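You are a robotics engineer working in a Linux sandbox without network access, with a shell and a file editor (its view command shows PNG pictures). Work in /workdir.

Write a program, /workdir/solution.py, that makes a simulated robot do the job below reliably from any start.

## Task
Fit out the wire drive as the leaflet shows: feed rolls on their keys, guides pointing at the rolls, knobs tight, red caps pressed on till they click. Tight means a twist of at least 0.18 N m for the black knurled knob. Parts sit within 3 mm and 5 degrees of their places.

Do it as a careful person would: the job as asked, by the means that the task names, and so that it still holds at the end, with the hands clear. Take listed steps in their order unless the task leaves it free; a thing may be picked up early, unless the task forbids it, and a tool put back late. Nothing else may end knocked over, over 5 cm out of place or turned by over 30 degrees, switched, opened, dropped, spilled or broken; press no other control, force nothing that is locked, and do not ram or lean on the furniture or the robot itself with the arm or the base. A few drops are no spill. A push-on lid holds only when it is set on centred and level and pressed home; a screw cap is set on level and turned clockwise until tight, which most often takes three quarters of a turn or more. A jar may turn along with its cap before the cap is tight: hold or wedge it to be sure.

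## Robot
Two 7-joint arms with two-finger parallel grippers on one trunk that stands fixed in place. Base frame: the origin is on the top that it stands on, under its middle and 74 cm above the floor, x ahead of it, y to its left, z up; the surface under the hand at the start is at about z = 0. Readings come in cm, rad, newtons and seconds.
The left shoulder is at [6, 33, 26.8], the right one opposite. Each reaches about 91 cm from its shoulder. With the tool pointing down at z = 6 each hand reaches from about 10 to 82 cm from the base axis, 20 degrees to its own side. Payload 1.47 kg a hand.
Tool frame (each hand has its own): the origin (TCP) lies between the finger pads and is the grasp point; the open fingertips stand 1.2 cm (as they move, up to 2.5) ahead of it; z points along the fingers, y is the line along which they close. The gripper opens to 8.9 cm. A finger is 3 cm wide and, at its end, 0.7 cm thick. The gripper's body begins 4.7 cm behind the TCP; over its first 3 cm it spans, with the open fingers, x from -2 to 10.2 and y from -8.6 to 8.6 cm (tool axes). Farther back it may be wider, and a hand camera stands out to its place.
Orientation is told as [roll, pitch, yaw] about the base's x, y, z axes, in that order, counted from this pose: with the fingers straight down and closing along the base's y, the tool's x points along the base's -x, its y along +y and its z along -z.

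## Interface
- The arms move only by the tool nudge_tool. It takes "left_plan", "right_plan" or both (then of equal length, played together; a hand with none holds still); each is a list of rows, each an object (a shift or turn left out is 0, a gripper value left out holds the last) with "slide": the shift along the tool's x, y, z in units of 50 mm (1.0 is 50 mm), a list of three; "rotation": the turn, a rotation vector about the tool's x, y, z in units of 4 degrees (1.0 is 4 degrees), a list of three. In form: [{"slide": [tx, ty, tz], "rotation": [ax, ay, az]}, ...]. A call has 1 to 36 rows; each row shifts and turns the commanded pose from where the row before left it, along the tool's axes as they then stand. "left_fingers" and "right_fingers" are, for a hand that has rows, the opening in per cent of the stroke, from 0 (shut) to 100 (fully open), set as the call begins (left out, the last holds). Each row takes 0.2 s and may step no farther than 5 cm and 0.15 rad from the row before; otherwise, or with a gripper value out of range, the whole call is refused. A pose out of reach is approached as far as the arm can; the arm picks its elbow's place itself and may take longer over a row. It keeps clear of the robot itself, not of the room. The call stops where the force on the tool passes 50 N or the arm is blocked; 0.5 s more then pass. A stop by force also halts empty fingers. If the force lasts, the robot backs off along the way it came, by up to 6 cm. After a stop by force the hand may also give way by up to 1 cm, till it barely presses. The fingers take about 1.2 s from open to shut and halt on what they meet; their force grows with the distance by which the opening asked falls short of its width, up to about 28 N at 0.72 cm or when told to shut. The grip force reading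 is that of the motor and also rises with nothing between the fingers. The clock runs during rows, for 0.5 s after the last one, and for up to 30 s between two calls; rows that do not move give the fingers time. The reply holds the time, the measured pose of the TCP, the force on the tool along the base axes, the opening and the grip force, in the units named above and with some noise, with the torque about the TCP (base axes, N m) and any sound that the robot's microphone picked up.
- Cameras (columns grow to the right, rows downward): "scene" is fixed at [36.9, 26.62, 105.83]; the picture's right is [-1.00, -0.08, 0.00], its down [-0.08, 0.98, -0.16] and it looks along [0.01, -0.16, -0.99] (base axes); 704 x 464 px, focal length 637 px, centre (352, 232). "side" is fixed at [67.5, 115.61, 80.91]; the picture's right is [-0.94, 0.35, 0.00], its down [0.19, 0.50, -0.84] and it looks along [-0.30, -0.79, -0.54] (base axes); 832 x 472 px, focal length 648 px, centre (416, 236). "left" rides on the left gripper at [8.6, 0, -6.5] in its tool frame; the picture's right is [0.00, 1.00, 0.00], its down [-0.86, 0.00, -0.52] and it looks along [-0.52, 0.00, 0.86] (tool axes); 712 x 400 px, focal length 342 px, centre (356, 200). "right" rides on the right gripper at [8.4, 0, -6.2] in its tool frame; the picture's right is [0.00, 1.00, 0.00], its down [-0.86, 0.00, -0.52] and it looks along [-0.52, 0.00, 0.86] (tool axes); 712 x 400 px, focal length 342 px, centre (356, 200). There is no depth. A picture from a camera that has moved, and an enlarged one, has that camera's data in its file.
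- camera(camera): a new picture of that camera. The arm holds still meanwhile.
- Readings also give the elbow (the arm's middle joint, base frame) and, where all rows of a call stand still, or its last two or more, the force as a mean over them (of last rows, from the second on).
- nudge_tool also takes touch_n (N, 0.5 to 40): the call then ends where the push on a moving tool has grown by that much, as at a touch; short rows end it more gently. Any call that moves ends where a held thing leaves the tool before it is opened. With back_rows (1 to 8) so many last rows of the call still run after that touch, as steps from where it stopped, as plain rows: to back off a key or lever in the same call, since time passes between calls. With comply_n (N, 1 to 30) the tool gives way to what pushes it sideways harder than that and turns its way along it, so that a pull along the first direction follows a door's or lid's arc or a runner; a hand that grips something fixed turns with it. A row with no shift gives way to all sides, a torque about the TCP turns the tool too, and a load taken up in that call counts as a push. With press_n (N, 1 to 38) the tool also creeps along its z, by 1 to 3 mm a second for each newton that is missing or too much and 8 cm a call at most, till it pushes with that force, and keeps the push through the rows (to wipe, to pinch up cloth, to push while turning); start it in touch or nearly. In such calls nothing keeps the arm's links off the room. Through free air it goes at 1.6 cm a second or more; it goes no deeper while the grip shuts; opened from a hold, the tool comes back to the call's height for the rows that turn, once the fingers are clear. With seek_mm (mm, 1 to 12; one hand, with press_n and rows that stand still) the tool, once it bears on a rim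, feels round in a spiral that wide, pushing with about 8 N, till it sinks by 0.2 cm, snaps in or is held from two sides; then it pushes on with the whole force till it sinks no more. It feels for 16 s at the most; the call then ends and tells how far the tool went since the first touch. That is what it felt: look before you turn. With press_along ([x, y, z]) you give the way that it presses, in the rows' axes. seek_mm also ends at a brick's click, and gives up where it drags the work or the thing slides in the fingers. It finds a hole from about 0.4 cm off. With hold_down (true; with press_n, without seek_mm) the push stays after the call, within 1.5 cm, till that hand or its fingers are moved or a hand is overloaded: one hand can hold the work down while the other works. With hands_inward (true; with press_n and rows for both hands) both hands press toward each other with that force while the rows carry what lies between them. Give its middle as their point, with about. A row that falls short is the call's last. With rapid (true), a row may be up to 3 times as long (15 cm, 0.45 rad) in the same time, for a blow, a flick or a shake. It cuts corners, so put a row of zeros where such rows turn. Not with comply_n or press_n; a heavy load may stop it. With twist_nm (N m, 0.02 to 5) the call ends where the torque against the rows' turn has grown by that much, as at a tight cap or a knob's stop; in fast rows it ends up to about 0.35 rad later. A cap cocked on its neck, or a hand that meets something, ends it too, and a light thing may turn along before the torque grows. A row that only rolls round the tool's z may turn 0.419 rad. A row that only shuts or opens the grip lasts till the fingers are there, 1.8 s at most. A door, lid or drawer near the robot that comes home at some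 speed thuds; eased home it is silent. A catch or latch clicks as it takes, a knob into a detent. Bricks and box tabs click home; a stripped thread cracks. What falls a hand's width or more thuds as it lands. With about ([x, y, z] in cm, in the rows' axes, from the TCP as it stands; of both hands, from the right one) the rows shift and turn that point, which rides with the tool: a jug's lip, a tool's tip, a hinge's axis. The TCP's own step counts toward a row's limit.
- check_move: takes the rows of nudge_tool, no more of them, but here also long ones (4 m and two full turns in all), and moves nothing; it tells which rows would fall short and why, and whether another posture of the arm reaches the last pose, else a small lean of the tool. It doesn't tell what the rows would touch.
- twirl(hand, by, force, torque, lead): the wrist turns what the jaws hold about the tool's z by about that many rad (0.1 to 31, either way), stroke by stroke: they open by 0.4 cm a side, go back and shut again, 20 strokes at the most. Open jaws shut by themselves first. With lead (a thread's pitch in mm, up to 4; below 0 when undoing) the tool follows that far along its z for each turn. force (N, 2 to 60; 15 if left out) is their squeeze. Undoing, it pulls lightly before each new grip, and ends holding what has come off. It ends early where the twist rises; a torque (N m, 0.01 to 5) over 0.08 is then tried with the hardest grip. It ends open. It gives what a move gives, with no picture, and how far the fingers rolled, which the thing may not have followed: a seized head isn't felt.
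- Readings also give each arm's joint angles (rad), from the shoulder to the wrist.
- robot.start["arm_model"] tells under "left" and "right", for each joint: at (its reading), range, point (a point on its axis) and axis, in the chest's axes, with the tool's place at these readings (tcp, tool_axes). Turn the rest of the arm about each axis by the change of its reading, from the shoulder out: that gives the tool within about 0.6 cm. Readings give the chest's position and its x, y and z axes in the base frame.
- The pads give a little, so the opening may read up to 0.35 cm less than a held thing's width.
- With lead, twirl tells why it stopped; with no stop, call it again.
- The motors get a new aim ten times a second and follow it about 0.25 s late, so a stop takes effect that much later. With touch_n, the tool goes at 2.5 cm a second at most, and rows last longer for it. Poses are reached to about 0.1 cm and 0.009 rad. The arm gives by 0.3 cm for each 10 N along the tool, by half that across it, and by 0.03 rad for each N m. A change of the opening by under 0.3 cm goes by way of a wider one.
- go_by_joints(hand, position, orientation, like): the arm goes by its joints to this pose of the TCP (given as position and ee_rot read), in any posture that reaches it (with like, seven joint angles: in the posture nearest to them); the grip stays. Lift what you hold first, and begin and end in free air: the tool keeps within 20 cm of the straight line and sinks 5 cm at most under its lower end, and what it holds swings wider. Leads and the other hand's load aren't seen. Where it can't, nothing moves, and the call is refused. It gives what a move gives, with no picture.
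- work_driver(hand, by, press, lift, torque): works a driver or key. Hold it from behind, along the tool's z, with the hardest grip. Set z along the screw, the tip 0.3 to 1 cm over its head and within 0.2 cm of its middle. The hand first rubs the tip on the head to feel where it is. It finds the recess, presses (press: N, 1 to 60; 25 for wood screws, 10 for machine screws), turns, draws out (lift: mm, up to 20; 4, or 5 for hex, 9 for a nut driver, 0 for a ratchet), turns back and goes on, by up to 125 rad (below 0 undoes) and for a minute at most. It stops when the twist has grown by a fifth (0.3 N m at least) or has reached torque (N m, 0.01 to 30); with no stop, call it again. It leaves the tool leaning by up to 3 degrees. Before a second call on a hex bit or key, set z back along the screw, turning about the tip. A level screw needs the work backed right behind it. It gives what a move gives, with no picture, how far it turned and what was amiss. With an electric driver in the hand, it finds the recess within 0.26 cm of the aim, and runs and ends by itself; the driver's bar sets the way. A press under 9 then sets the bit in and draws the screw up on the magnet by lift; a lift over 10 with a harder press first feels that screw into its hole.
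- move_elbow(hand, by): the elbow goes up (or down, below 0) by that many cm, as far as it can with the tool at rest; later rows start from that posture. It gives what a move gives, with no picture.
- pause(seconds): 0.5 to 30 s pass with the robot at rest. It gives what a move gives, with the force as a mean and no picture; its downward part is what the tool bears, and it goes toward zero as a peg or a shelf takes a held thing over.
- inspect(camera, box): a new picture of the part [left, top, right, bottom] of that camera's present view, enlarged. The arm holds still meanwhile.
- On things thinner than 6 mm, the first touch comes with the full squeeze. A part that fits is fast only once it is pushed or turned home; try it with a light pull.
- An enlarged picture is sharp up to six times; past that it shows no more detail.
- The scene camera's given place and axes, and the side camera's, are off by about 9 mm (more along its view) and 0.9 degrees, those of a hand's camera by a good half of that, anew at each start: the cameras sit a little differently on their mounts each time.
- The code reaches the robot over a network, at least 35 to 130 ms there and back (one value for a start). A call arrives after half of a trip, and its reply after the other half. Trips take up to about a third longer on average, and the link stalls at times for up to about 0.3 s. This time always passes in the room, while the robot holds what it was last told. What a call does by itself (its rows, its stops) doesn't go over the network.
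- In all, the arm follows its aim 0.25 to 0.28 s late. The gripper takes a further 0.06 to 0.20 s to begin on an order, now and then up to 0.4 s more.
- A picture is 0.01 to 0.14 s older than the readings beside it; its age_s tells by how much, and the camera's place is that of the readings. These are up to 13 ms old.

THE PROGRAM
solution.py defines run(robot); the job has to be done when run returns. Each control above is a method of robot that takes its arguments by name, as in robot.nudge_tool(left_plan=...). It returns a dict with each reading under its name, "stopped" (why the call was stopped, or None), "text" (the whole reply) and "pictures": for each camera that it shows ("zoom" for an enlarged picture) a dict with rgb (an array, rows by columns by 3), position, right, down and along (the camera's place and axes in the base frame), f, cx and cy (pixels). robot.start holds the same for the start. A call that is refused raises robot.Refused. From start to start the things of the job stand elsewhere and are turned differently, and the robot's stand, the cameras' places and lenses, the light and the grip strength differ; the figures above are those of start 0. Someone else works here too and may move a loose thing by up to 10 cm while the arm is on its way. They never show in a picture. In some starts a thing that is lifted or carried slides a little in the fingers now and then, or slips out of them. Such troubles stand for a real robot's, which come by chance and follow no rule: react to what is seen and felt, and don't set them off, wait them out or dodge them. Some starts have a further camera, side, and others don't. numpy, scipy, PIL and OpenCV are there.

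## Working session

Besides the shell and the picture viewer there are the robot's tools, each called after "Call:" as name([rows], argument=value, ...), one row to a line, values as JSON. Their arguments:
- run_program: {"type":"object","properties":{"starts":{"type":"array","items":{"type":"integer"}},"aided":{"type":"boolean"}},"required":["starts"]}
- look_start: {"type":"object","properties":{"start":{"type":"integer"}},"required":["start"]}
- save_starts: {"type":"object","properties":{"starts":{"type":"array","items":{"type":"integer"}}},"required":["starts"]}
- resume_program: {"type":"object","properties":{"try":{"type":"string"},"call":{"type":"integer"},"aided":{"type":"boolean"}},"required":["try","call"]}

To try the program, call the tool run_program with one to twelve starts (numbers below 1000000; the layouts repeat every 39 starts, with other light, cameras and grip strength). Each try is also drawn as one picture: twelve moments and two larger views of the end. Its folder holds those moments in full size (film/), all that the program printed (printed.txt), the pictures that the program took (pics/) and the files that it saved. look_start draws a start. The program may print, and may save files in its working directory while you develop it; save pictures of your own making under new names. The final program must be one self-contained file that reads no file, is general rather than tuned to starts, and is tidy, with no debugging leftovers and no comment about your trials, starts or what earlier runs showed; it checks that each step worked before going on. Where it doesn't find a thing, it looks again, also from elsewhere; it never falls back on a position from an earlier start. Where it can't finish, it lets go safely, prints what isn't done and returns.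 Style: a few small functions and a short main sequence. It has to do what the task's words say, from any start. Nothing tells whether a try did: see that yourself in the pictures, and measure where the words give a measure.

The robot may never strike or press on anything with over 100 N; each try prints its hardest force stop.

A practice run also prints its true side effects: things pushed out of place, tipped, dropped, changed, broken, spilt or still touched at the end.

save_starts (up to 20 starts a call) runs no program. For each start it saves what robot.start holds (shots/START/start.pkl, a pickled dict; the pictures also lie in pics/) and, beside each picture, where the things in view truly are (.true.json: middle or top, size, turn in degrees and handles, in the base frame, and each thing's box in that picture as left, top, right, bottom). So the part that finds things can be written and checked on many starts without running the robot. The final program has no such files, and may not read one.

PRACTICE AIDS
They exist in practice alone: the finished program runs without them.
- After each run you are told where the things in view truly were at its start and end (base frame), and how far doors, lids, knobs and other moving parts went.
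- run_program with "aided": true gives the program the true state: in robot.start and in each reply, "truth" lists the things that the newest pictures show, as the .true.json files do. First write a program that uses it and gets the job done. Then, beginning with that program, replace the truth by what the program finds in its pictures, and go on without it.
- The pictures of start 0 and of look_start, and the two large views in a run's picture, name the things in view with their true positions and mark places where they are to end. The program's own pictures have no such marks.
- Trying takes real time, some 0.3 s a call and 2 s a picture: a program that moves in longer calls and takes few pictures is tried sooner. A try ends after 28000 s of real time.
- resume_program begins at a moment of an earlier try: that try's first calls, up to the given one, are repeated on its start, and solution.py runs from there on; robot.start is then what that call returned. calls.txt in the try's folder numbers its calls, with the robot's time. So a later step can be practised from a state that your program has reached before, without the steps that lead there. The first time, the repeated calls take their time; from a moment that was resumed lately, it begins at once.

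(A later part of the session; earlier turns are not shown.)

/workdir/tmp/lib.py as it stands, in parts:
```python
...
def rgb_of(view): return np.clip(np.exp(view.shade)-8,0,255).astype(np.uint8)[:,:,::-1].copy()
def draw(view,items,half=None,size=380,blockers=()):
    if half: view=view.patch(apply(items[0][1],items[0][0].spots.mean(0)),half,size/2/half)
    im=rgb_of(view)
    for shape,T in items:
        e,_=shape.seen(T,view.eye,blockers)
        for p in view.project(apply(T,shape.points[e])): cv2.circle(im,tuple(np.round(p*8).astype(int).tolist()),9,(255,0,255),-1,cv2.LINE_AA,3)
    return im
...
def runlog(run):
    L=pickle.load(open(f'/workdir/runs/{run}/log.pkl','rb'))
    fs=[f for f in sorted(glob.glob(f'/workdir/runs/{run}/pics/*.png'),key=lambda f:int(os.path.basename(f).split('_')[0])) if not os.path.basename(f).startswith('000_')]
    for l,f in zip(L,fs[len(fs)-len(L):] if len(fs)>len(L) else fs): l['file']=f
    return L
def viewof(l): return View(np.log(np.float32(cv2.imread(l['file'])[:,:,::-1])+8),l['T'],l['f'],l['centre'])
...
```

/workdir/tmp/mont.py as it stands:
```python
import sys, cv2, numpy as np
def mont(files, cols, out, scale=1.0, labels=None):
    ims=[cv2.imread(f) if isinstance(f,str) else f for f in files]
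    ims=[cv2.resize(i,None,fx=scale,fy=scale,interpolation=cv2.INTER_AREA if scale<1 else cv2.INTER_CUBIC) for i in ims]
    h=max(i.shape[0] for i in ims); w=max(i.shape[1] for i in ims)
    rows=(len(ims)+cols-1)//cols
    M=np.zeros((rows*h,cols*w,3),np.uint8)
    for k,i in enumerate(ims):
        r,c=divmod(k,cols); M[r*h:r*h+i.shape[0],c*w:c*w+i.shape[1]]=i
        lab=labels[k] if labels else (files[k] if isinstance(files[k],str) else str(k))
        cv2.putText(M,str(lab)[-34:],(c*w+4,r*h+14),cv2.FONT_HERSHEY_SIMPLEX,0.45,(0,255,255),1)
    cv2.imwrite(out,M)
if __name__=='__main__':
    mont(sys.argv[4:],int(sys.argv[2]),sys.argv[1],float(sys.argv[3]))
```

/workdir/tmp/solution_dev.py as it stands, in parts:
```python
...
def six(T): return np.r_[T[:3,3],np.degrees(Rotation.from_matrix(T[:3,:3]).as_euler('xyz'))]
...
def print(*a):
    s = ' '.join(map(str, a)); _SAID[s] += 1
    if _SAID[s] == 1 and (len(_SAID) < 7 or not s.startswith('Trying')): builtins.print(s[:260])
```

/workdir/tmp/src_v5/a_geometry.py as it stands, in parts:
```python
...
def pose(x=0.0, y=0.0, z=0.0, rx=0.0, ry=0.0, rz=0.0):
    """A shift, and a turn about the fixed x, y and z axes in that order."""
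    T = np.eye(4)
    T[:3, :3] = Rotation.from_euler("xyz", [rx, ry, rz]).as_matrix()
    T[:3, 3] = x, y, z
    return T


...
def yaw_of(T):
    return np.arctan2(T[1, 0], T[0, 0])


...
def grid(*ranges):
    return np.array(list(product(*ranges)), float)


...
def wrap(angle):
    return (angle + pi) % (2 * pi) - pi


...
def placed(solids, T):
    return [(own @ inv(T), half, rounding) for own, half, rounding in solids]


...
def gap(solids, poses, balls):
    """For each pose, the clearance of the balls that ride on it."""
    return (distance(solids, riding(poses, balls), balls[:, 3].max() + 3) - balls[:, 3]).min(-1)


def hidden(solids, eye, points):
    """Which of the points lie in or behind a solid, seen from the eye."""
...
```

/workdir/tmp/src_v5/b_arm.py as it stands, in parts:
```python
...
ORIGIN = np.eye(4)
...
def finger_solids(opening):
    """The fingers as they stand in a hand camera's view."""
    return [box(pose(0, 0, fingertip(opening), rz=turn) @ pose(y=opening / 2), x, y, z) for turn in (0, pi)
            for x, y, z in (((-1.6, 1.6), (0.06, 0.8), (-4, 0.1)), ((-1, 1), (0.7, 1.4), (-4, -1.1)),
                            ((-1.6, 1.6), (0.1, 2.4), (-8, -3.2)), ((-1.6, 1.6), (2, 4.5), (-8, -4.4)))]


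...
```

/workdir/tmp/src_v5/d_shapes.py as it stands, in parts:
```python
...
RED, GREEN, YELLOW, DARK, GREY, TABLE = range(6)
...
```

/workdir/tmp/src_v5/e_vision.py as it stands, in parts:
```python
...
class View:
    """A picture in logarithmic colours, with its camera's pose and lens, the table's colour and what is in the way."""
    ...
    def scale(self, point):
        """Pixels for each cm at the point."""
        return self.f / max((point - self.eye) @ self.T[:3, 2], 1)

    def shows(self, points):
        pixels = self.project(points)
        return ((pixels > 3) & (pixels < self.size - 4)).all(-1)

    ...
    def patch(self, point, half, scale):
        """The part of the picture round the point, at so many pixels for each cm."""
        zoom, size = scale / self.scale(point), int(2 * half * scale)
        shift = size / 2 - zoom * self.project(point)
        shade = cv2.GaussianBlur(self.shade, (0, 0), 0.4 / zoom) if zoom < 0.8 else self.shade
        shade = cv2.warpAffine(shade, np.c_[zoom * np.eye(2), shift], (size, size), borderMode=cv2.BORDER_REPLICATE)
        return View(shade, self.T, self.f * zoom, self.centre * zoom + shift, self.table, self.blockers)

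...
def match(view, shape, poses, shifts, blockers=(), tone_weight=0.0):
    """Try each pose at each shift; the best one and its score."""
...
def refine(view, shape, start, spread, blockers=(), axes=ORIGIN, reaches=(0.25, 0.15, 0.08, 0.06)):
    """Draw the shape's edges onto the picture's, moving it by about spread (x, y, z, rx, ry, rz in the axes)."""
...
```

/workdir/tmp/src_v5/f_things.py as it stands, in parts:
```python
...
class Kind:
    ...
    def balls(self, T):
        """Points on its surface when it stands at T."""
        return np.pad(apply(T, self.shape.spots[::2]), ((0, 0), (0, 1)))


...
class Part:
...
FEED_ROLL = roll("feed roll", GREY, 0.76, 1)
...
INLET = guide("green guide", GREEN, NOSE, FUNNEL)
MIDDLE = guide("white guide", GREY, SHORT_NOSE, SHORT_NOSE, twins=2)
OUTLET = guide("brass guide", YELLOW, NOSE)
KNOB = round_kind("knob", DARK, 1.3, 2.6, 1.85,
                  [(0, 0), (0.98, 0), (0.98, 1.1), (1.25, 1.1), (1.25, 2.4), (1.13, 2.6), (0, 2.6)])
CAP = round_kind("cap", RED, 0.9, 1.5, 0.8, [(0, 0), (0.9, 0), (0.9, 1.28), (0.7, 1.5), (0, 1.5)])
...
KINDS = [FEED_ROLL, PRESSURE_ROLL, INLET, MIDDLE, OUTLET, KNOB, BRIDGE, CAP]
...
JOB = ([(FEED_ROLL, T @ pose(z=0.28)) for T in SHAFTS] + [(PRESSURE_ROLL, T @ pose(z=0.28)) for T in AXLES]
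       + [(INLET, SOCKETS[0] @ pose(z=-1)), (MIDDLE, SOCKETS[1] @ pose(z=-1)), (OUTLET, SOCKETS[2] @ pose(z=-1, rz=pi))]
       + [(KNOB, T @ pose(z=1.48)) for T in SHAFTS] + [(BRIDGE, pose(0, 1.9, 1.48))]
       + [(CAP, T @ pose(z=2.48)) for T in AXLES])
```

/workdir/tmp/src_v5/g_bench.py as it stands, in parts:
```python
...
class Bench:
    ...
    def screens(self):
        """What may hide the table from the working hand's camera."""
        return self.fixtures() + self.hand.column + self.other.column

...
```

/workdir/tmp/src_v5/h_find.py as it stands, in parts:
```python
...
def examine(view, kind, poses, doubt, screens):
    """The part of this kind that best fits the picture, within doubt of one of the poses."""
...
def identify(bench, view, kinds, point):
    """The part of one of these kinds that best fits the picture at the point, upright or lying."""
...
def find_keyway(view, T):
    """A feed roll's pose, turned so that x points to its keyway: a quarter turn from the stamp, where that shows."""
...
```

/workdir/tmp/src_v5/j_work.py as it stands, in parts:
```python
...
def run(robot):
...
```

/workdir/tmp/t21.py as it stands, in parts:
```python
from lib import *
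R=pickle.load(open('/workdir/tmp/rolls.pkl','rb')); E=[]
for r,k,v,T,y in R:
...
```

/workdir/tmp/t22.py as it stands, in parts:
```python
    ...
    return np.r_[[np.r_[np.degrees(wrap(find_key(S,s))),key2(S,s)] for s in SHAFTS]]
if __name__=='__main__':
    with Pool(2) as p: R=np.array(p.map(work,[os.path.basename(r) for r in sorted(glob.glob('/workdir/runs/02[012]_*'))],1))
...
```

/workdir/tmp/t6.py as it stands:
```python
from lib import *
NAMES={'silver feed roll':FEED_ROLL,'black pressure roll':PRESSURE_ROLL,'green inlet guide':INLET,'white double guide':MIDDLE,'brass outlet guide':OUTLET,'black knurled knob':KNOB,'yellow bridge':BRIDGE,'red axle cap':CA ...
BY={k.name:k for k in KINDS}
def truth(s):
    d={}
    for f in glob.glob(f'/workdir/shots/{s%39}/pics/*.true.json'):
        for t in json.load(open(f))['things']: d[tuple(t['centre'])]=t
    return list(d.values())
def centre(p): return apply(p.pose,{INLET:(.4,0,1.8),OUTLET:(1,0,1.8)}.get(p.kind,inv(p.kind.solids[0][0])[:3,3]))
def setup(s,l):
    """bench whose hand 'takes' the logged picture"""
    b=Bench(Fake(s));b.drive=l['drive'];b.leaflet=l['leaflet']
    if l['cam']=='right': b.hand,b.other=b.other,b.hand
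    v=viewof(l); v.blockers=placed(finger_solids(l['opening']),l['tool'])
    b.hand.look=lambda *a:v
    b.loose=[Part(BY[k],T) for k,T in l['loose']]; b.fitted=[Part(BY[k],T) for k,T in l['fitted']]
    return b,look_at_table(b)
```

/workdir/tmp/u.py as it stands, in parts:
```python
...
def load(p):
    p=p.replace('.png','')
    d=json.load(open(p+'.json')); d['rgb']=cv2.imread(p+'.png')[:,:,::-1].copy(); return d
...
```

```bash
cd /workdir; export OMP_NUM_THREADS=1; cat > tmp/t26.py <<'E'
from t6 import *
from multiprocessing import Pool
GROUPS=[[k for k in KINDS if (k.shape.tones==t).mean()>0.1] for t in range(TABLE)]+[[INLET,MIDDLE,OUTLET]]
def work(run):
    out=[]; s=int(run.split('start')[1])
    for l in runlog(run):
        if l['tag'] not in('notice','measure') or l['point'] is None or l['truth'] is None: continue
        if l['tag']=='measure': kinds=[BY[k] for k,T in l['loose'] if norm(Part(BY[k],T).middle-l['point'])<.01][:1]
        else: kinds=next(g for g in GROUPS if abs(1.5+max(k.size for k in g)-l['half'])<1e-6)
        b,v=setup(s,l)
        p=identify(b,v,kinds,l['point'])
        if p.quality<0.4: continue
        good=any(NAMES.get(t['name']) is p.kind and norm(t['centre']-centre(p))<0.5 for t in l['truth'])
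        v.blockers=v.blockers+b.screens()
        es=[match(v.patch(p.middle,p.kind.size+1.5,sc),p.kind.shape,[p.pose],np.zeros((1,3)))[1] for sc in (9,14,20)]
        pen=gap(b.screens()[:7]+b.screens()[8:],ORIGIN,p.kind.balls(p.pose))
        out.append((run,l['k'],l['tag'],p.kind.name,good,p.quality,*es,float(pen),p.pose))
    return out
if __name__=='__main__':
    with Pool(2) as p: R=sum(p.map(work,[os.path.basename(r) for r in sorted(glob.glob('/workdir/runs/02[126]_*'))],1),[])
    pickle.dump(R,open('/workdir/tmp/ver.pkl','wb'))
E
time python3 tmp/t26.py; cat > tmp/t27.py <<'E'
import pickle,numpy as np
np.set_printoptions(precision=2,suppress=True,linewidth=170)
R=pickle.load(open('/workdir/tmp/ver.pkl','rb'))
for k in sorted({r[3] for r in R}):
    for g in (True,False):
        X=np.array([r[5:10] for r in R if r[3]==k and r[4]==g])
        if len(X): print(k[:8].ljust(8),g,len(X),*[np.percentile(X[:,i],(0,3,50) if g else (50,97,100)) for i in range(5)])
E
python3 tmp/t27.py
```

```text
Still running in the background as job /tmp/bash_jobs.1000/e3363543baee (pid 8194).
```

```bash
cat /tmp/bash_jobs.1000/e3363543baee/stdout; tail -4 /tmp/bash_jobs.1000/e3363543baee/stderr; cd /workdir; python3 - <<'E'
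import pickle,numpy as np
np.set_printoptions(precision=2,suppress=True,linewidth=170)
R=pickle.load(open('/workdir/tmp/ver.pkl','rb'))
print('false, q>.55')
for r in R:
    if not r[4] and r[5]>.55: print(r[0],r[1],r[2][:1],r[3],np.array(r[5:10]),r[10][:3,3])
E
```

```text
brass gu True 57 [0.72 0.77 0.89] [0.51 0.53 0.6 ] [0.55 0.58 0.64] [0.55 0.58 0.66] [3. 3. 3.]
brass gu False 2 [0.76 0.79 0.79] [0.54 0.54 0.54] [0.56 0.57 0.58] [0.57 0.57 0.57] [2.31 2.44 2.45]
bridge   True 58 [0.73 0.8  0.93] [0.71 0.73 0.75] [0.72 0.74 0.77] [0.72 0.74 0.76] [0.59 1.   3.  ]
cap      True 114 [0.67 0.91 0.97] [0.6  0.63 0.68] [0.63 0.65 0.7 ] [0.65 0.66 0.7 ] [0.55 0.79 3.  ]
feed rol True 211 [0.59 0.75 0.91] [0.48 0.52 0.61] [0.51 0.56 0.63] [0.53 0.56 0.63] [0.   0.56 3.  ]
feed rol False 60 [0.56 0.69 0.74] [0.53 0.67 0.69] [0.49 0.62 0.65] [0.44 0.58 0.63] [-0.34  1.33  1.41]
green gu True 83 [0.49 0.74 0.89] [0.49 0.5  0.56] [0.51 0.55 0.61] [0.54 0.57 0.64] [-0.2   0.21  3.  ]
green gu False 5 [0.53 0.64 0.65] [0.34 0.43 0.44] [0.33 0.42 0.43] [0.32 0.4  0.4 ] [2.86 3.   3.  ]
knob     True 173 [0.43 0.63 0.81] [0.56 0.61 0.71] [0.54 0.59 0.68] [0.49 0.58 0.65] [0.47 0.94 3.  ]
knob     False 103 [0.55 0.84 0.9 ] [0.35 0.64 0.7 ] [0.32 0.63 0.68] [0.29 0.63 0.66] [-0.13  3.    3.  ]
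pressure True 131 [0.68 0.78 0.91] [0.68 0.69 0.76] [0.7  0.71 0.76] [0.71 0.71 0.75] [-0.08  0.3   3.  ]
pressure False 35 [0.5  0.63 0.76] [0.37 0.6  0.67] [0.34 0.56 0.67] [0.3  0.53 0.65] [-0.29  3.    3.  ]
white gu True 64 [0.43 0.49 0.89] [0.29 0.36 0.46] [0.26 0.37 0.48] [0.23 0.37 0.5 ] [0.83 1.25 3.  ]
white gu False 34 [0.47 0.62 0.64] [0.41 0.51 0.52] [0.38 0.49 0.5 ] [0.36 0.48 0.48] [-0.57  3.    3.  ]

real	17m52.361s
user	33m26.158s
sys	0m9.657s
false, q>.55
021_start10 31 n knob [ 0.61  0.14  0.12  0.11 -0.23] [ 33.38 -14.67   0.  ]
021_start10 40 n pressure roll [0.56 0.53 0.51 0.46 3.  ] [ 48.53 -30.03   1.8 ]
021_start13 27 n pressure roll [ 0.61  0.47  0.43  0.38 -0.95] [ 36.39 -28.04   1.8 ]
021_start13 102 n white guide [ 0.6   0.35  0.35  0.33 -0.57] [ 12.03 -31.97   0.  ]
021_start13 174 n knob [0.65 0.62 0.56 0.51 3.  ] [39.14 -4.77  0.  ]
021_start30 24 n white guide [ 0.62  0.44  0.43  0.42 -0.57] [ 8.07 27.63  0.  ]
021_start31 37 n knob [0.57 0.44 0.43 0.42 3.  ] [ 42.12 -15.74   2.6 ]
021_start5 33 n knob [ 0.74  0.18  0.16  0.14 -0.43] [27.72 -3.17  0.  ]
021_start5 40 n green guide [0.65 0.34 0.33 0.33 2.78] [ 40.6  -16.09   0.2 ]
021_start8 25 n white guide [ 0.62  0.49  0.49  0.48 -0.57] [ 11.82 -32.79   0.  ]
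022_start39 36 n knob [0.6  0.27 0.24 0.21 0.02] [34.79  9.05  0.  ]
022_start39 51 n feed roll [ 0.69  0.54  0.52  0.45 -0.08] [39.86 27.51  0.  ]
022_start39 61 n feed roll [0.6  0.6  0.57 0.53 1.41] [40.35 28.42  1.8 ]
022_start39 66 n feed roll [ 0.71  0.53  0.56  0.55 -0.14] [39.7  27.59  0.  ]
022_start39 76 m feed roll [ 0.57  0.52  0.47  0.44 -0.33] [39.37 27.39  0.  ]
022_start39 78 n feed roll [ 0.62  0.51  0.47  0.42 -0.66] [38.97 27.3   0.  ]
022_start39 82 n feed roll [ 0.64  0.61  0.62  0.57 -0.21] [39.69 27.49  0.  ]
022_start39 86 n feed roll [ 0.59  0.52  0.47  0.42 -0.62] [39.22 27.14  0.  ]
022_start39 91 n feed roll [0.62 0.48 0.5  0.49 0.25] [40.81 26.97  1.8 ]
022_start39 101 n feed roll [ 0.74  0.69  0.63  0.58 -0.37] [39.13 27.57  0.  ]
022_start39 105 n feed roll [ 0.66  0.56  0.52  0.47 -0.59] [39.02 27.38  0.  ]
022_start39 109 n feed roll [0.61 0.58 0.54 0.51 1.33] [40.5  28.26  1.8 ]
022_start39 115 n white guide [ 0.64  0.52  0.5   0.48 -0.57] [ 8.36 27.82  0.  ]
022_start39 122 n feed roll [ 0.65  0.55  0.52  0.49 -0.5 ] [38.86 27.65  0.  ]
022_start39 124 m feed roll [ 0.55  0.52  0.48  0.45 -0.36] [39.34 27.38  0.  ]
022_start39 126 m feed roll [ 0.57  0.53  0.48  0.42 -0.37] [39.33 27.38  0.  ]
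022_start39 130 n feed roll [0.62 0.57 0.54 0.52 1.33] [40.42 28.3   1.8 ]
022_start39 136 n feed roll [ 0.65  0.61  0.58  0.53 -0.33] [39.18 27.72  0.  ]
022_start39 142 n feed roll [ 0.56  0.59  0.56  0.54 -0.33] [39.55 27.23  0.  ]
022_start39 147 n feed roll [ 0.65  0.6   0.62  0.59 -0.12] [39.75 27.56  0.  ]
022_start39 155 n feed roll [0.62 0.6  0.57 0.5  0.63] [39.57 28.77  1.8 ]
022_start39 177 n feed roll [ 0.62  0.52  0.49  0.46 -0.33] [39.   27.81  0.  ]
022_start39 191 n feed roll [ 0.58  0.47  0.45  0.41 -0.33] [39.78 27.19  0.  ]
022_start39 200 n feed roll [ 0.63  0.57  0.55  0.52 -0.33] [39.4  27.36  0.  ]
022_start39 203 n feed roll [ 0.65  0.58  0.56  0.52 -0.33] [39.42 27.37  0.  ]
022_start39 207 m feed roll [ 0.55  0.53  0.49  0.44 -0.33] [39.36 27.42  0.  ]
022_start39 209 n feed roll [ 0.63  0.54  0.51  0.47 -0.6 ] [39.05 27.33  0.  ]
022_start39 213 n feed roll [ 0.6   0.6   0.56  0.52 -0.33] [39.56 27.22  0.  ]
022_start39 225 n feed roll [0.55 0.47 0.44 0.42 0.19] [38.49 28.38  1.8 ]
022_start39 244 n feed roll [ 0.64  0.67  0.62  0.55 -0.23] [39.23 27.91  0.  ]
022_start39 246 m feed roll [ 0.57  0.47  0.45  0.42 -0.53] [39.31 27.17  0.  ]
022_start39 254 n feed roll [ 0.66  0.61  0.58  0.54 -0.33] [39.62 27.19  0.  ]
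022_start50 33 n knob [0.57 0.34 0.33 0.3  3.  ] [20.61 -8.53  1.3 ]
022_start51 26 n feed roll [ 0.58  0.52  0.51  0.47 -0.48] [ 11.06 -33.45   1.8 ]
022_start54 35 n pressure roll [ 0.61  0.41  0.41  0.39 -0.28] [ 37.93 -26.78   1.8 ]
022_start56 26 n pressure roll [ 0.63  0.39  0.36  0.32 -1.01] [ 36.5  -15.72   1.8 ]
022_start64 22 n pressure roll [ 0.61  0.43  0.36  0.3  -0.29] [ 20.37 -17.28   1.8 ]
022_start64 46 n feed roll [ 0.56  0.46  0.43  0.39 -0.58] [  7.4  -39.16   1.8 ]
022_start64 111 n knob [ 0.67  0.25  0.23  0.2  -0.47] [ 30.17 -31.57   0.  ]
022_start72 22 n white guide [ 0.55  0.47  0.45  0.43 -0.58] [  5.53 -27.24   0.  ]
022_start72 23 n feed roll [ 0.56  0.53  0.5   0.47 -0.48] [ 11.09 -33.55   1.8 ]
026_start22 29 n knob [ 0.56  0.16  0.14  0.13 -1.08] [ 33.42 -17.68   0.  ]
026_start22 31 n knob [0.59 0.39 0.36 0.33 2.64] [ 31.82 -34.69   1.3 ]
026_start22 116 n knob [ 0.72  0.32  0.28  0.27 -0.31] [ 32.39 -14.04   1.3 ]
026_start22 118 m knob [ 0.81  0.38  0.36  0.32 -0.84] [ 31.89 -16.04   0.  ]
026_start22 142 n knob [ 0.75  0.2   0.17  0.16 -0.88] [ 25.19 -31.18   0.  ]
026_start22 149 n knob [ 0.58  0.18  0.15  0.13 -0.91] [ 32.78 -17.94   2.6 ]
026_start22 159 n knob [ 0.67  0.37  0.34  0.3  -0.73] [22.1  -8.75  0.  ]
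026_start22 173 n knob [0.57 0.41 0.4  0.39 3.  ] [ 33.7  -35.62   1.3 ]
026_start22 174 n knob [ 0.78  0.29  0.25  0.22 -0.45] [ 33.12 -23.12   0.  ]
026_start22 183 n knob [ 0.75  0.31  0.28  0.26 -0.93] [ 29.46 -31.11   2.6 ]
026_start22 190 n knob [ 0.66  0.19  0.15  0.13 -0.92] [ 32.76 -17.95   2.6 ]
026_start22 200 n knob [ 0.57  0.18  0.15  0.13 -0.56] [ 33.39 -17.5    2.6 ]
026_start22 211 n pressure roll [ 0.76  0.42  0.36  0.3  -0.28] [ 33.07 -24.96   1.8 ]
026_start24 28 n green guide [0.6  0.44 0.43 0.4  3.  ] [ 48.64 -27.27   0.  ]
026_start24 47 n feed roll [ 0.62  0.67  0.65  0.63 -0.48] [ 10.42 -30.43   1.8 ]
026_start3 28 n knob [ 0.78  0.38  0.34  0.3  -0.6 ] [29.49 -5.33  0.  ]
026_start3 33 n knob [0.58 0.42 0.38 0.35 3.  ] [ 53.61 -41.34   0.  ]
026_start3 80 n knob [ 0.67  0.47  0.45  0.43 -0.35] [ 33.36 -10.2    1.3 ]
026_start39 26 n brass guide [0.74 0.54 0.58 0.57 2.18] [9.37 1.74 0.  ]
026_start39 42 n knob [0.64 0.29 0.26 0.21 0.29] [34.96  8.44  0.  ]
026_start39 77 m brass guide [0.79 0.54 0.55 0.57 2.45] [ 9.6   1.81 -0.  ]
026_start64 18 n knob [ 0.7   0.19  0.17  0.16 -0.66] [ 20.9  -17.99   0.  ]
026_start64 88 n knob [ 0.67  0.25  0.22  0.19 -0.58] [ 33.99 -22.99   0.  ]
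026_start64 105 n pressure roll [ 0.63  0.33  0.31  0.27 -0.98] [ 34.55 -23.17   1.8 ]
026_start64 139 n knob [ 0.56  0.35  0.3   0.26 -1.38] [ 39.42 -21.65   0.  ]
026_start64 150 n knob [ 0.73  0.32  0.29  0.27 -0.87] [ 23.7  -31.18   2.6 ]
026_start64 170 n knob [ 0.58  0.3   0.28  0.25 -0.65] [ 34.74 -16.54   1.3 ]
026_start64 171 n knob [ 0.77  0.42  0.39  0.35 -0.68] [32.08 -9.97  2.6 ]
026_start64 173 n knob [ 0.56  0.3   0.28  0.26 -0.37] [ 28.52 -31.69   0.  ]
026_start64 186 n knob [ 0.69  0.34  0.32  0.3  -0.24] [ 23.11 -31.51   1.3 ]
026_start64 215 n knob [ 0.6   0.29  0.26  0.24 -0.13] [27.99 -8.39  1.3 ]
026_start64 237 n knob [ 0.55  0.33  0.29  0.23 -0.97] [ 32.82 -16.24   1.3 ]
026_start64 259 n knob [ 0.59  0.31  0.27  0.24 -0.55] [ 34.61 -16.35   1.3 ]
026_start64 307 n knob [ 0.69  0.3   0.26  0.23 -0.77] [27.65 -8.72  0.  ]
026_start64 320 n knob [ 0.73  0.36  0.33  0.3  -0.79] [ 29.42 -32.43   1.3 ]
026_start64 326 n knob [ 0.61  0.3   0.26  0.24 -0.63] [ 34.1  -22.92   0.  ]
026_start64 331 n knob [ 0.64  0.26  0.23  0.19 -0.17] [ 34.46 -23.49   0.  ]
026_start64 335 n knob [ 0.77  0.33  0.3   0.29 -0.47] [ 32.21 -30.56   0.  ]
026_start64 340 n knob [ 0.65  0.35  0.3   0.24 -1.33] [ 39.46 -21.79   0.  ]
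026_start64 357 n knob [ 0.61  0.31  0.25  0.2  -0.93] [ 34.29 -22.51   0.  ]
026_start64 360 n knob [ 0.55  0.18  0.15  0.13 -0.88] [ 33.77 -17.42   0.  ]
026_start64 364 n knob [0.57 0.44 0.4  0.35 3.  ] [ -8.56 -15.38   0.  ]
026_start64 367 n pressure roll [0.56 0.6  0.56 0.52 0.52] [4.05 5.1  1.8 ]
026_start64 374 n knob [ 0.61  0.37  0.35  0.35 -0.88] [ 26.05 -31.17   2.6 ]
026_start64 375 n knob [ 0.65  0.36  0.31  0.27 -0.77] [ 36.83 -23.77   1.3 ]
026_start64 392 n knob [0.56 0.48 0.44 0.41 3.  ] [-3.04 -9.7   2.6 ]
026_start64 393 n knob [ 0.66  0.3   0.26  0.23 -0.96] [23.6  -8.91  0.  ]
026_start7 32 n knob [0.56 0.39 0.37 0.36 3.  ] [ 38.62 -34.85   1.3 ]
026_start7 97 m knob [0.84 0.64 0.63 0.63 3.  ] [35.63  5.86  2.6 ]
026_start7 100 m knob [0.86 0.64 0.64 0.64 3.  ] [21.78 12.    2.6 ]
026_start7 110 m knob [0.88 0.68 0.67 0.66 3.  ] [39.58  6.04  2.6 ]
026_start7 113 m knob [0.9  0.7  0.68 0.65 3.  ] [23.5  12.04  2.6 ]
```

```bash
cd /workdir; export OMP_NUM_THREADS=1; ls runs/026_start39; grep -n "brass" -A12 runs/026_start39/trace.txt | grep "#" | cut -c1-200 | sed 's/  */ /g' | head; grep -n "===== 6" -A48 runs/026_start39/trace.txt | grep "#\|pic" | cut -c1-200 | sed 's/  */ /g'; cat > tmp/t28.py <<'E'
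from t6 import *
L=runlog('026_start39'); ims=[]
for k in (26,77):
    l=L[k]; b,v=setup(39,l); p=identify(b,v,[OUTLET],l['point']); print(p.quality,six(p.pose))
    q=examine(v,OUTLET,[p.pose@pose(rz=pi)],1.0,b.screens()); print(q.quality,six(q.pose))
    for x in (p,q): ims.append(draw(v,[(OUTLET.shape,x.pose)],4,380)[:380,:380])
for k in (78,79):
    ims.append(cv2.resize(rgb_of(viewof(L[k])),(760,427))[:380])
cv2.imwrite('tmp/o.png',np.vstack([np.hstack(ims[:4]),np.hstack(ims[4:])]))
E
python3 tmp/t28.py
```

```text
calls.txt
film
film.png
log.pkl
pics
printed.txt
solution.py
trace.txt
80: # found brass guide [ 9.375 1.739 0. 0. 0. -142.074] 0.738
86- # found feed roll [42.128 35.34 0. 0. 0. 0. ] 0.904
315: # ===== 6 brass guide
316- # plan left 3.463 [ 9.776 2.052 5.092 180. 14.324 37.926] [ 7.8 0. -1. 0. 0. 180. ]
322- # measured 0.845 [ 9.558 1.778 0. 0. 0. -141.018] was [ 9.375 1.739 0. 0. 0. -142.074] ['true', [10.3, 2.4, 1.8], 40.0, 0]
315: # ===== 6 brass guide
316- # plan left 3.463 [ 9.776 2.052 5.092 180. 14.324 37.926] [ 7.8 0. -1. 0. 0. 180. ]
320-244 camer pic 76
321-245 inspe pic 77
322- # measured 0.845 [ 9.558 1.778 0. 0. 0. -141.018] was [ 9.375 1.739 0. 0. 0. -142.074] ['true', [10.3, 2.4, 1.8], 40.0, 0]
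330-253 inspe pic 78
331- # held 0.909 0 [-0.067 -0.011 0.103 -0.12 1.395 0.659] ['true', [26.6, 10.4, 13.1], -135.0, 0] [27.284 11.063 13.101]
332- # held 0.939 66 [-0.05 -0.011 0.093 -0.145 1.726 0.649] ['true', [26.6, 10.4, 13.1], -135.0, 0] [27.284 11.063 13.101]
333- # slid 0.114
336- # lowered [-0.047 -0.04 0.001 0.111 -0.057 -0.088]
340-259 inspe pic 79
341- # seated 0.949 59 [ 0.031 -0.017 -0.12 0. 0. -0. ] ['true', [26.7, 10.4, 8.6], -135.0, 0] [27.357 11.109 8.6 ]
342- # ===== 7 knob
343- # plan left 3.364 [ 13.367 15.24 3.895 180. 0. 75. ] [ -3.4 -1.9 1.48 0. 0. -15. ]
349-265 camer pic 80
350-266 inspe pic 81
351- # measured 0.711 [13.317 15.306 0. 0. 0. 0. ] was [13.367 15.24 0. 0. 0. 0. ] ['true', [13.3, 15.2, 1.3], -151.0, 0]
358- # REFUSED go_by_joints it found no way there; nothing moved
359- # halving [ 0.132 -0.46 0.626 2.685 -1.759 -0.163 -1.181] [ 0.279 -0.497 0.313 2.663 -0.88 0.436 -1.032] [ 44.304 12.673 25.603 -145.482 33.442 -124.163]
0.7378640776699029 [   9.375    1.739    0.       0.       0.    -142.074]
0.8305084745762712 [ 9.322  1.714 -0.     0.     0.    38.601]
0.7887323943661971 [   9.597    1.807   -0.       0.       0.    -140.217]
0.8505747126436781 [ 9.589  1.797 -0.     0.     0.    39.755]
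```

View /workdir/tmp/o.png

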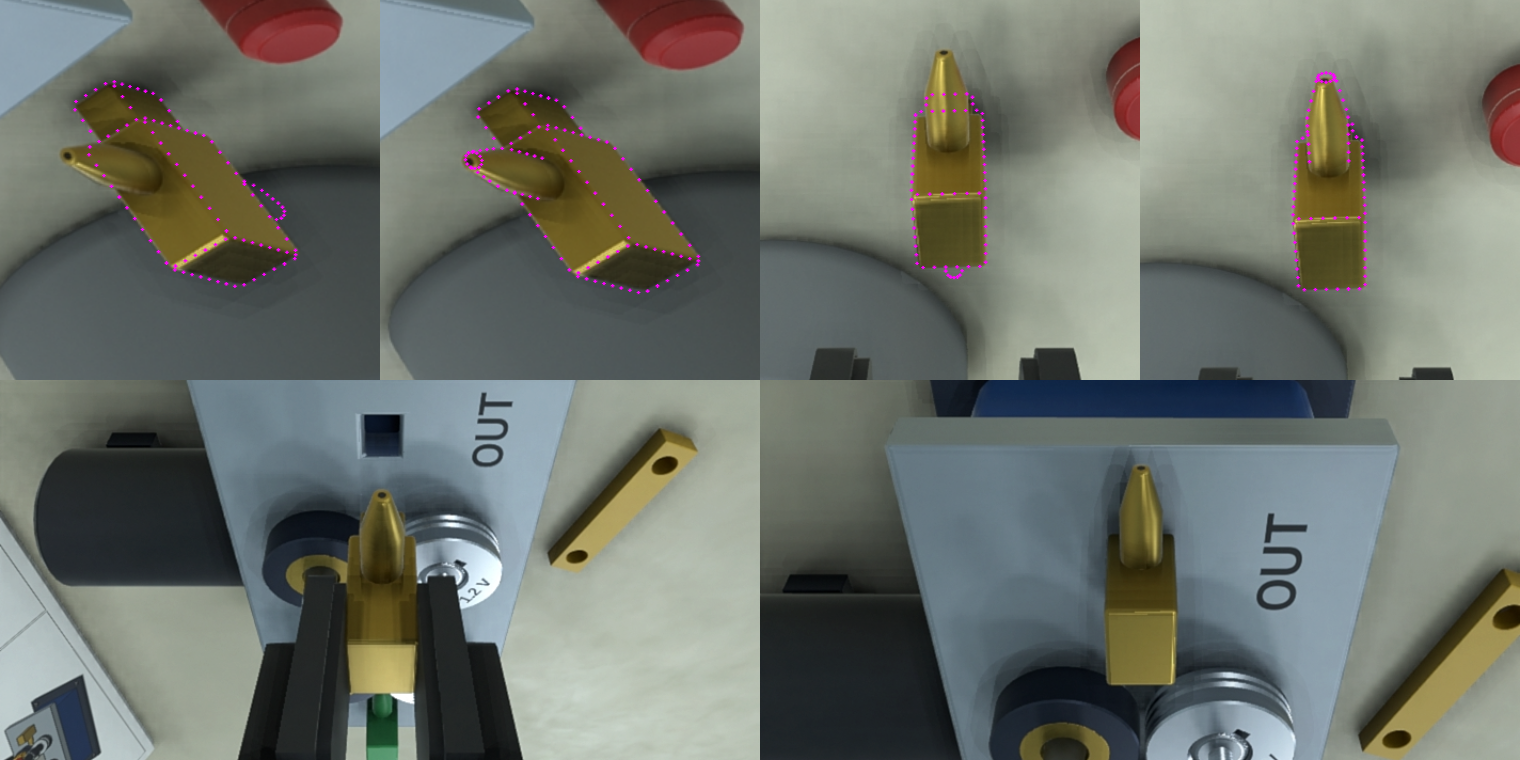

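```bash
cd /workdir; export OMP_NUM_THREADS=1; cat > tmp/check.py <<'E'
# judge runs by the newest truth that the log holds for each seat
from t6 import *
for run in sorted(os.path.basename(r) for a in sys.argv[1:] for r in glob.glob(f'/workdir/runs/{a}_*')):
    L=pickle.load(open(f'/workdir/runs/{run}/log.pkl','rb')); D=L[-1]['drive']; bad=[]
    for kind,seat in JOB[4:7:2]:
        G=D@seat; ts=[t for l in L for t in l['truth'] or [] if NAMES.get(t['name']) is kind and t['centre'][2]>8 and t['centre'][2]<8.9]
        if ts and abs(wrap(np.radians(ts[-1]['yaw'])-yaw_of(G)))>.1: bad.append(kind.name)
    if bad: print(run,bad)
E
python3 tmp/check.py 020 021 022 026; grep -h DROPPED runs/025_*/trace.txt | sed 's/array//g; s/  */ /g' | cut -c12-170 | wc -l; cat > tmp/t29.py <<'E'
from t6 import *
ims=[]; cases=[]
for run in sorted(os.path.basename(r) for r in glob.glob('/workdir/runs/025_*')):
    seen=[]
    for l in runlog(run):
        if l['tag']!='dropped': continue
        for t in l['truth']:
            k=NAMES.get(t['name']); c=np.array(t['centre'])
            if not k or any(norm(c-s)<.3 for s in seen): continue
            v=viewof(l)
            odd=min(t['tilt']%90,90-t['tilt']%90)>4 or (k is FEED_ROLL and t['tilt']>170) or (c[2]>7 and not any(norm(Part(BY[n],T).middle-c)<1.2 for n,T in l['fitted']))
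            if odd and v.shows(c+grid((-2,2),(-2,2),[0])).all():
                seen.append(c); im=rgb_of(v.patch(c,4,20)); cv2.putText(im,f"{run[9:]}/{l['k']} z{c[2]} t{t['tilt']}",(2,12),0,0.42,(0,255,255)); ims.append(im); cases.append((run,l['k'],t))
pickle.dump(cases,open('tmp/odd.pkl','wb'))
while len(ims)%9: ims.append(ims[0]*0)
cv2.imwrite('tmp/o.png',np.vstack([np.hstack(ims[i:i+9]) for i in range(0,len(ims),9)]))
E
python3 tmp/t29.py
```

```text
026_start39 ['brass guide']
49
```

View /workdir/tmp/o.png

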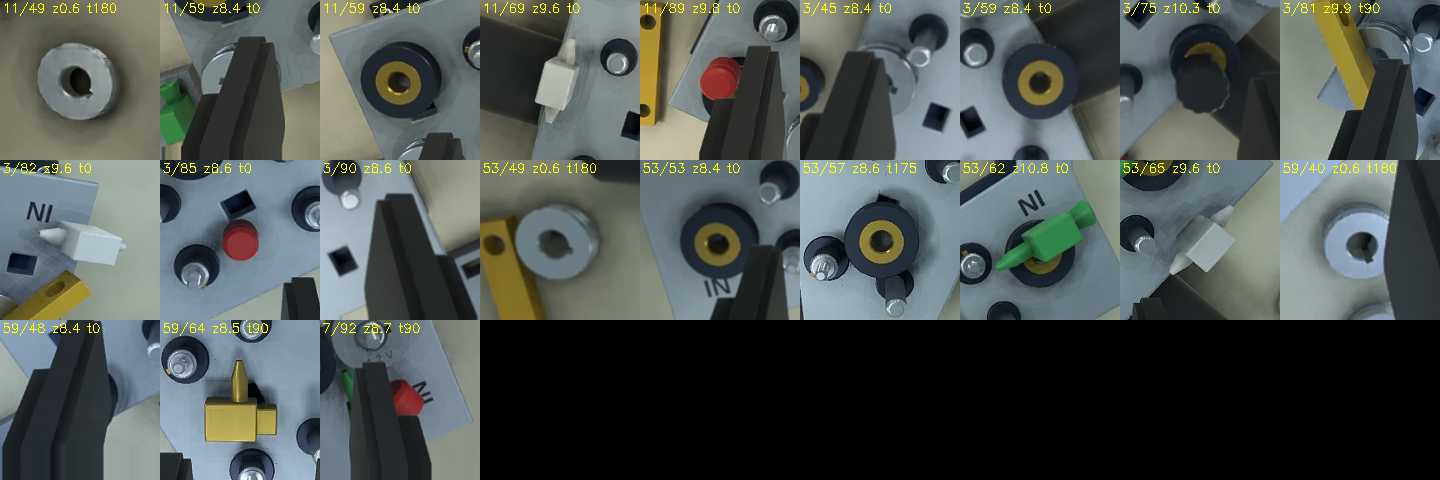

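```bash
cd /workdir; export OMP_NUM_THREADS=1; grep -h "# keyway" runs/026_*/trace.txt runs/025_*/trace.txt | awk '{print $3}' | sort -n | tr '\n' ' '; cat > tmp/t30.py <<'E'
from t6 import *
import lib
ims=[]; S=[]
lib.note=lambda *a:S.append(a[1])
for r,k,v,T,y in pickle.load(open('tmp/rolls.pkl','rb')): find_keyway(View(*v),T)
print('\nupright',np.sort(S)[:8])
for run in sorted(os.path.basename(r) for r in glob.glob('/workdir/runs/02[0-6]_*')):
    seen=[]
    for l in runlog(run):
        if l['cam']=='scene': continue
        for t in l['truth'] or []:
            k=NAMES.get(t['name']); c=np.array(t['centre'])
            if k in (CAP,KNOB,FEED_ROLL) and t['tilt']>(170 if k is FEED_ROLL else 60) and not any(norm(c-s)<.3 for s in seen) and (k is not KNOB or len(ims)<12):
                v=viewof(l)
                if v.shows(c+grid((-2,2),(-2,2),[0])).all() and v.scale(c)>15 and not hidden(placed(finger_solids(l['opening']),l['tool']),v.eye,c+grid((-1,1),(-1,1),[0])).any():
                    seen.append(c); im=rgb_of(v.patch(c,2.5,32)); cv2.putText(im,f"{run[9:]}/{l['k']} z{c[2]} t{t['tilt']}",(2,12),0,0.42,(0,255,255)); ims.append(im)
                    if k is FEED_ROLL:
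                        T=refine(v,k.shape,pose(c[0],c[1],c[2]-.6),(0.5,0.5,0,0,0,0),reaches=(0.3,0.2,0.1,0.06)).pose; find_keyway(v,T); print('flipped',S[-1],v.scale(c))
while len(ims)%9: ims.append(ims[0]*0)
cv2.imwrite('tmp/o.png',np.vstack([np.hstack(ims[i:i+9]) for i in range(0,len(ims),9)]))
E
python3 tmp/t30.py
```

```text
0.037 0.037 0.037 0.037 0.038 0.039 0.039 0.039 0.039 0.039 0.040 0.040 0.040 0.040 0.040 0.040 0.040 0.040 0.040 0.040 0.041 0.041 0.041 0.041 0.041 0.041 0.041 0.041 0.041 0.041 0.041 0.041 0.041 0.041 0.042 0.042 0.042 0.042 0.042 0.042 0.042 0.042 0.042 0.042 0.042 0.042 0.042 0.042 0.042 0.043 0.043 0.043 0.043 0.043 0.044 0.044 0.044 0.044 0.044 0.044 0.045 0.045 0.046 0.046 0.052 0.053 0.054 0.055 0.055 
upright [0.022 0.037 0.037 0.037 0.038 0.039 0.039 0.039]Traceback (most recent call last):
  File "/workdir/tmp/t30.py", line 9, in <module>
    for l in runlog(run):
             ~~~~~~^^^^^
  File "/workdir/tmp/lib.py", line 19, in runlog
    L=pickle.load(open(f'/workdir/runs/{run}/log.pkl','rb'))
                  ~~~~^^^^^^^^^^^^^^^^^^^^^^^^^^^^^^^^^^^^^
FileNotFoundError: [Errno 2] No such file or directory: '/workdir/runs/023_start64/log.pkl'
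```

View /workdir/tmp/o.png

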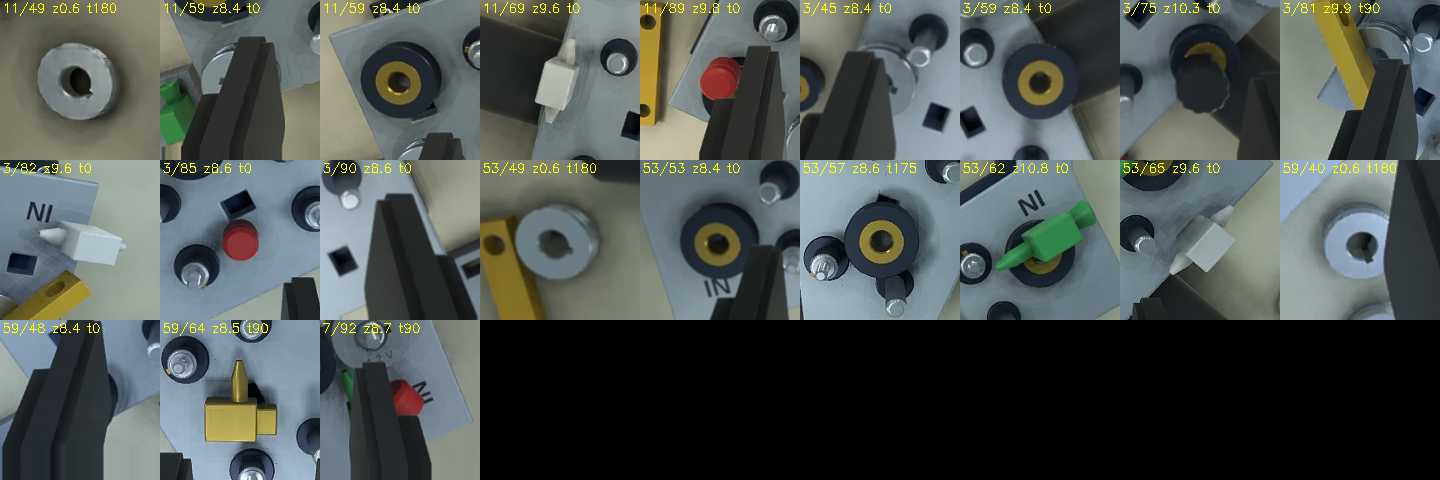

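```bash
cd /workdir; export OMP_NUM_THREADS=1; sed -i 's/02\[0-6\]_/02[01256]_/' tmp/t30.py; python3 tmp/t30.py
```

```text
upright [0.022 0.037 0.037 0.037 0.038 0.039 0.039 0.039]
flipped 0.00012365851 18.013961998715214
flipped 1.592621e-05 25.186108964522084
flipped 0.0 16.506652911752596
flipped 0.008339429 15.839060452847937
```

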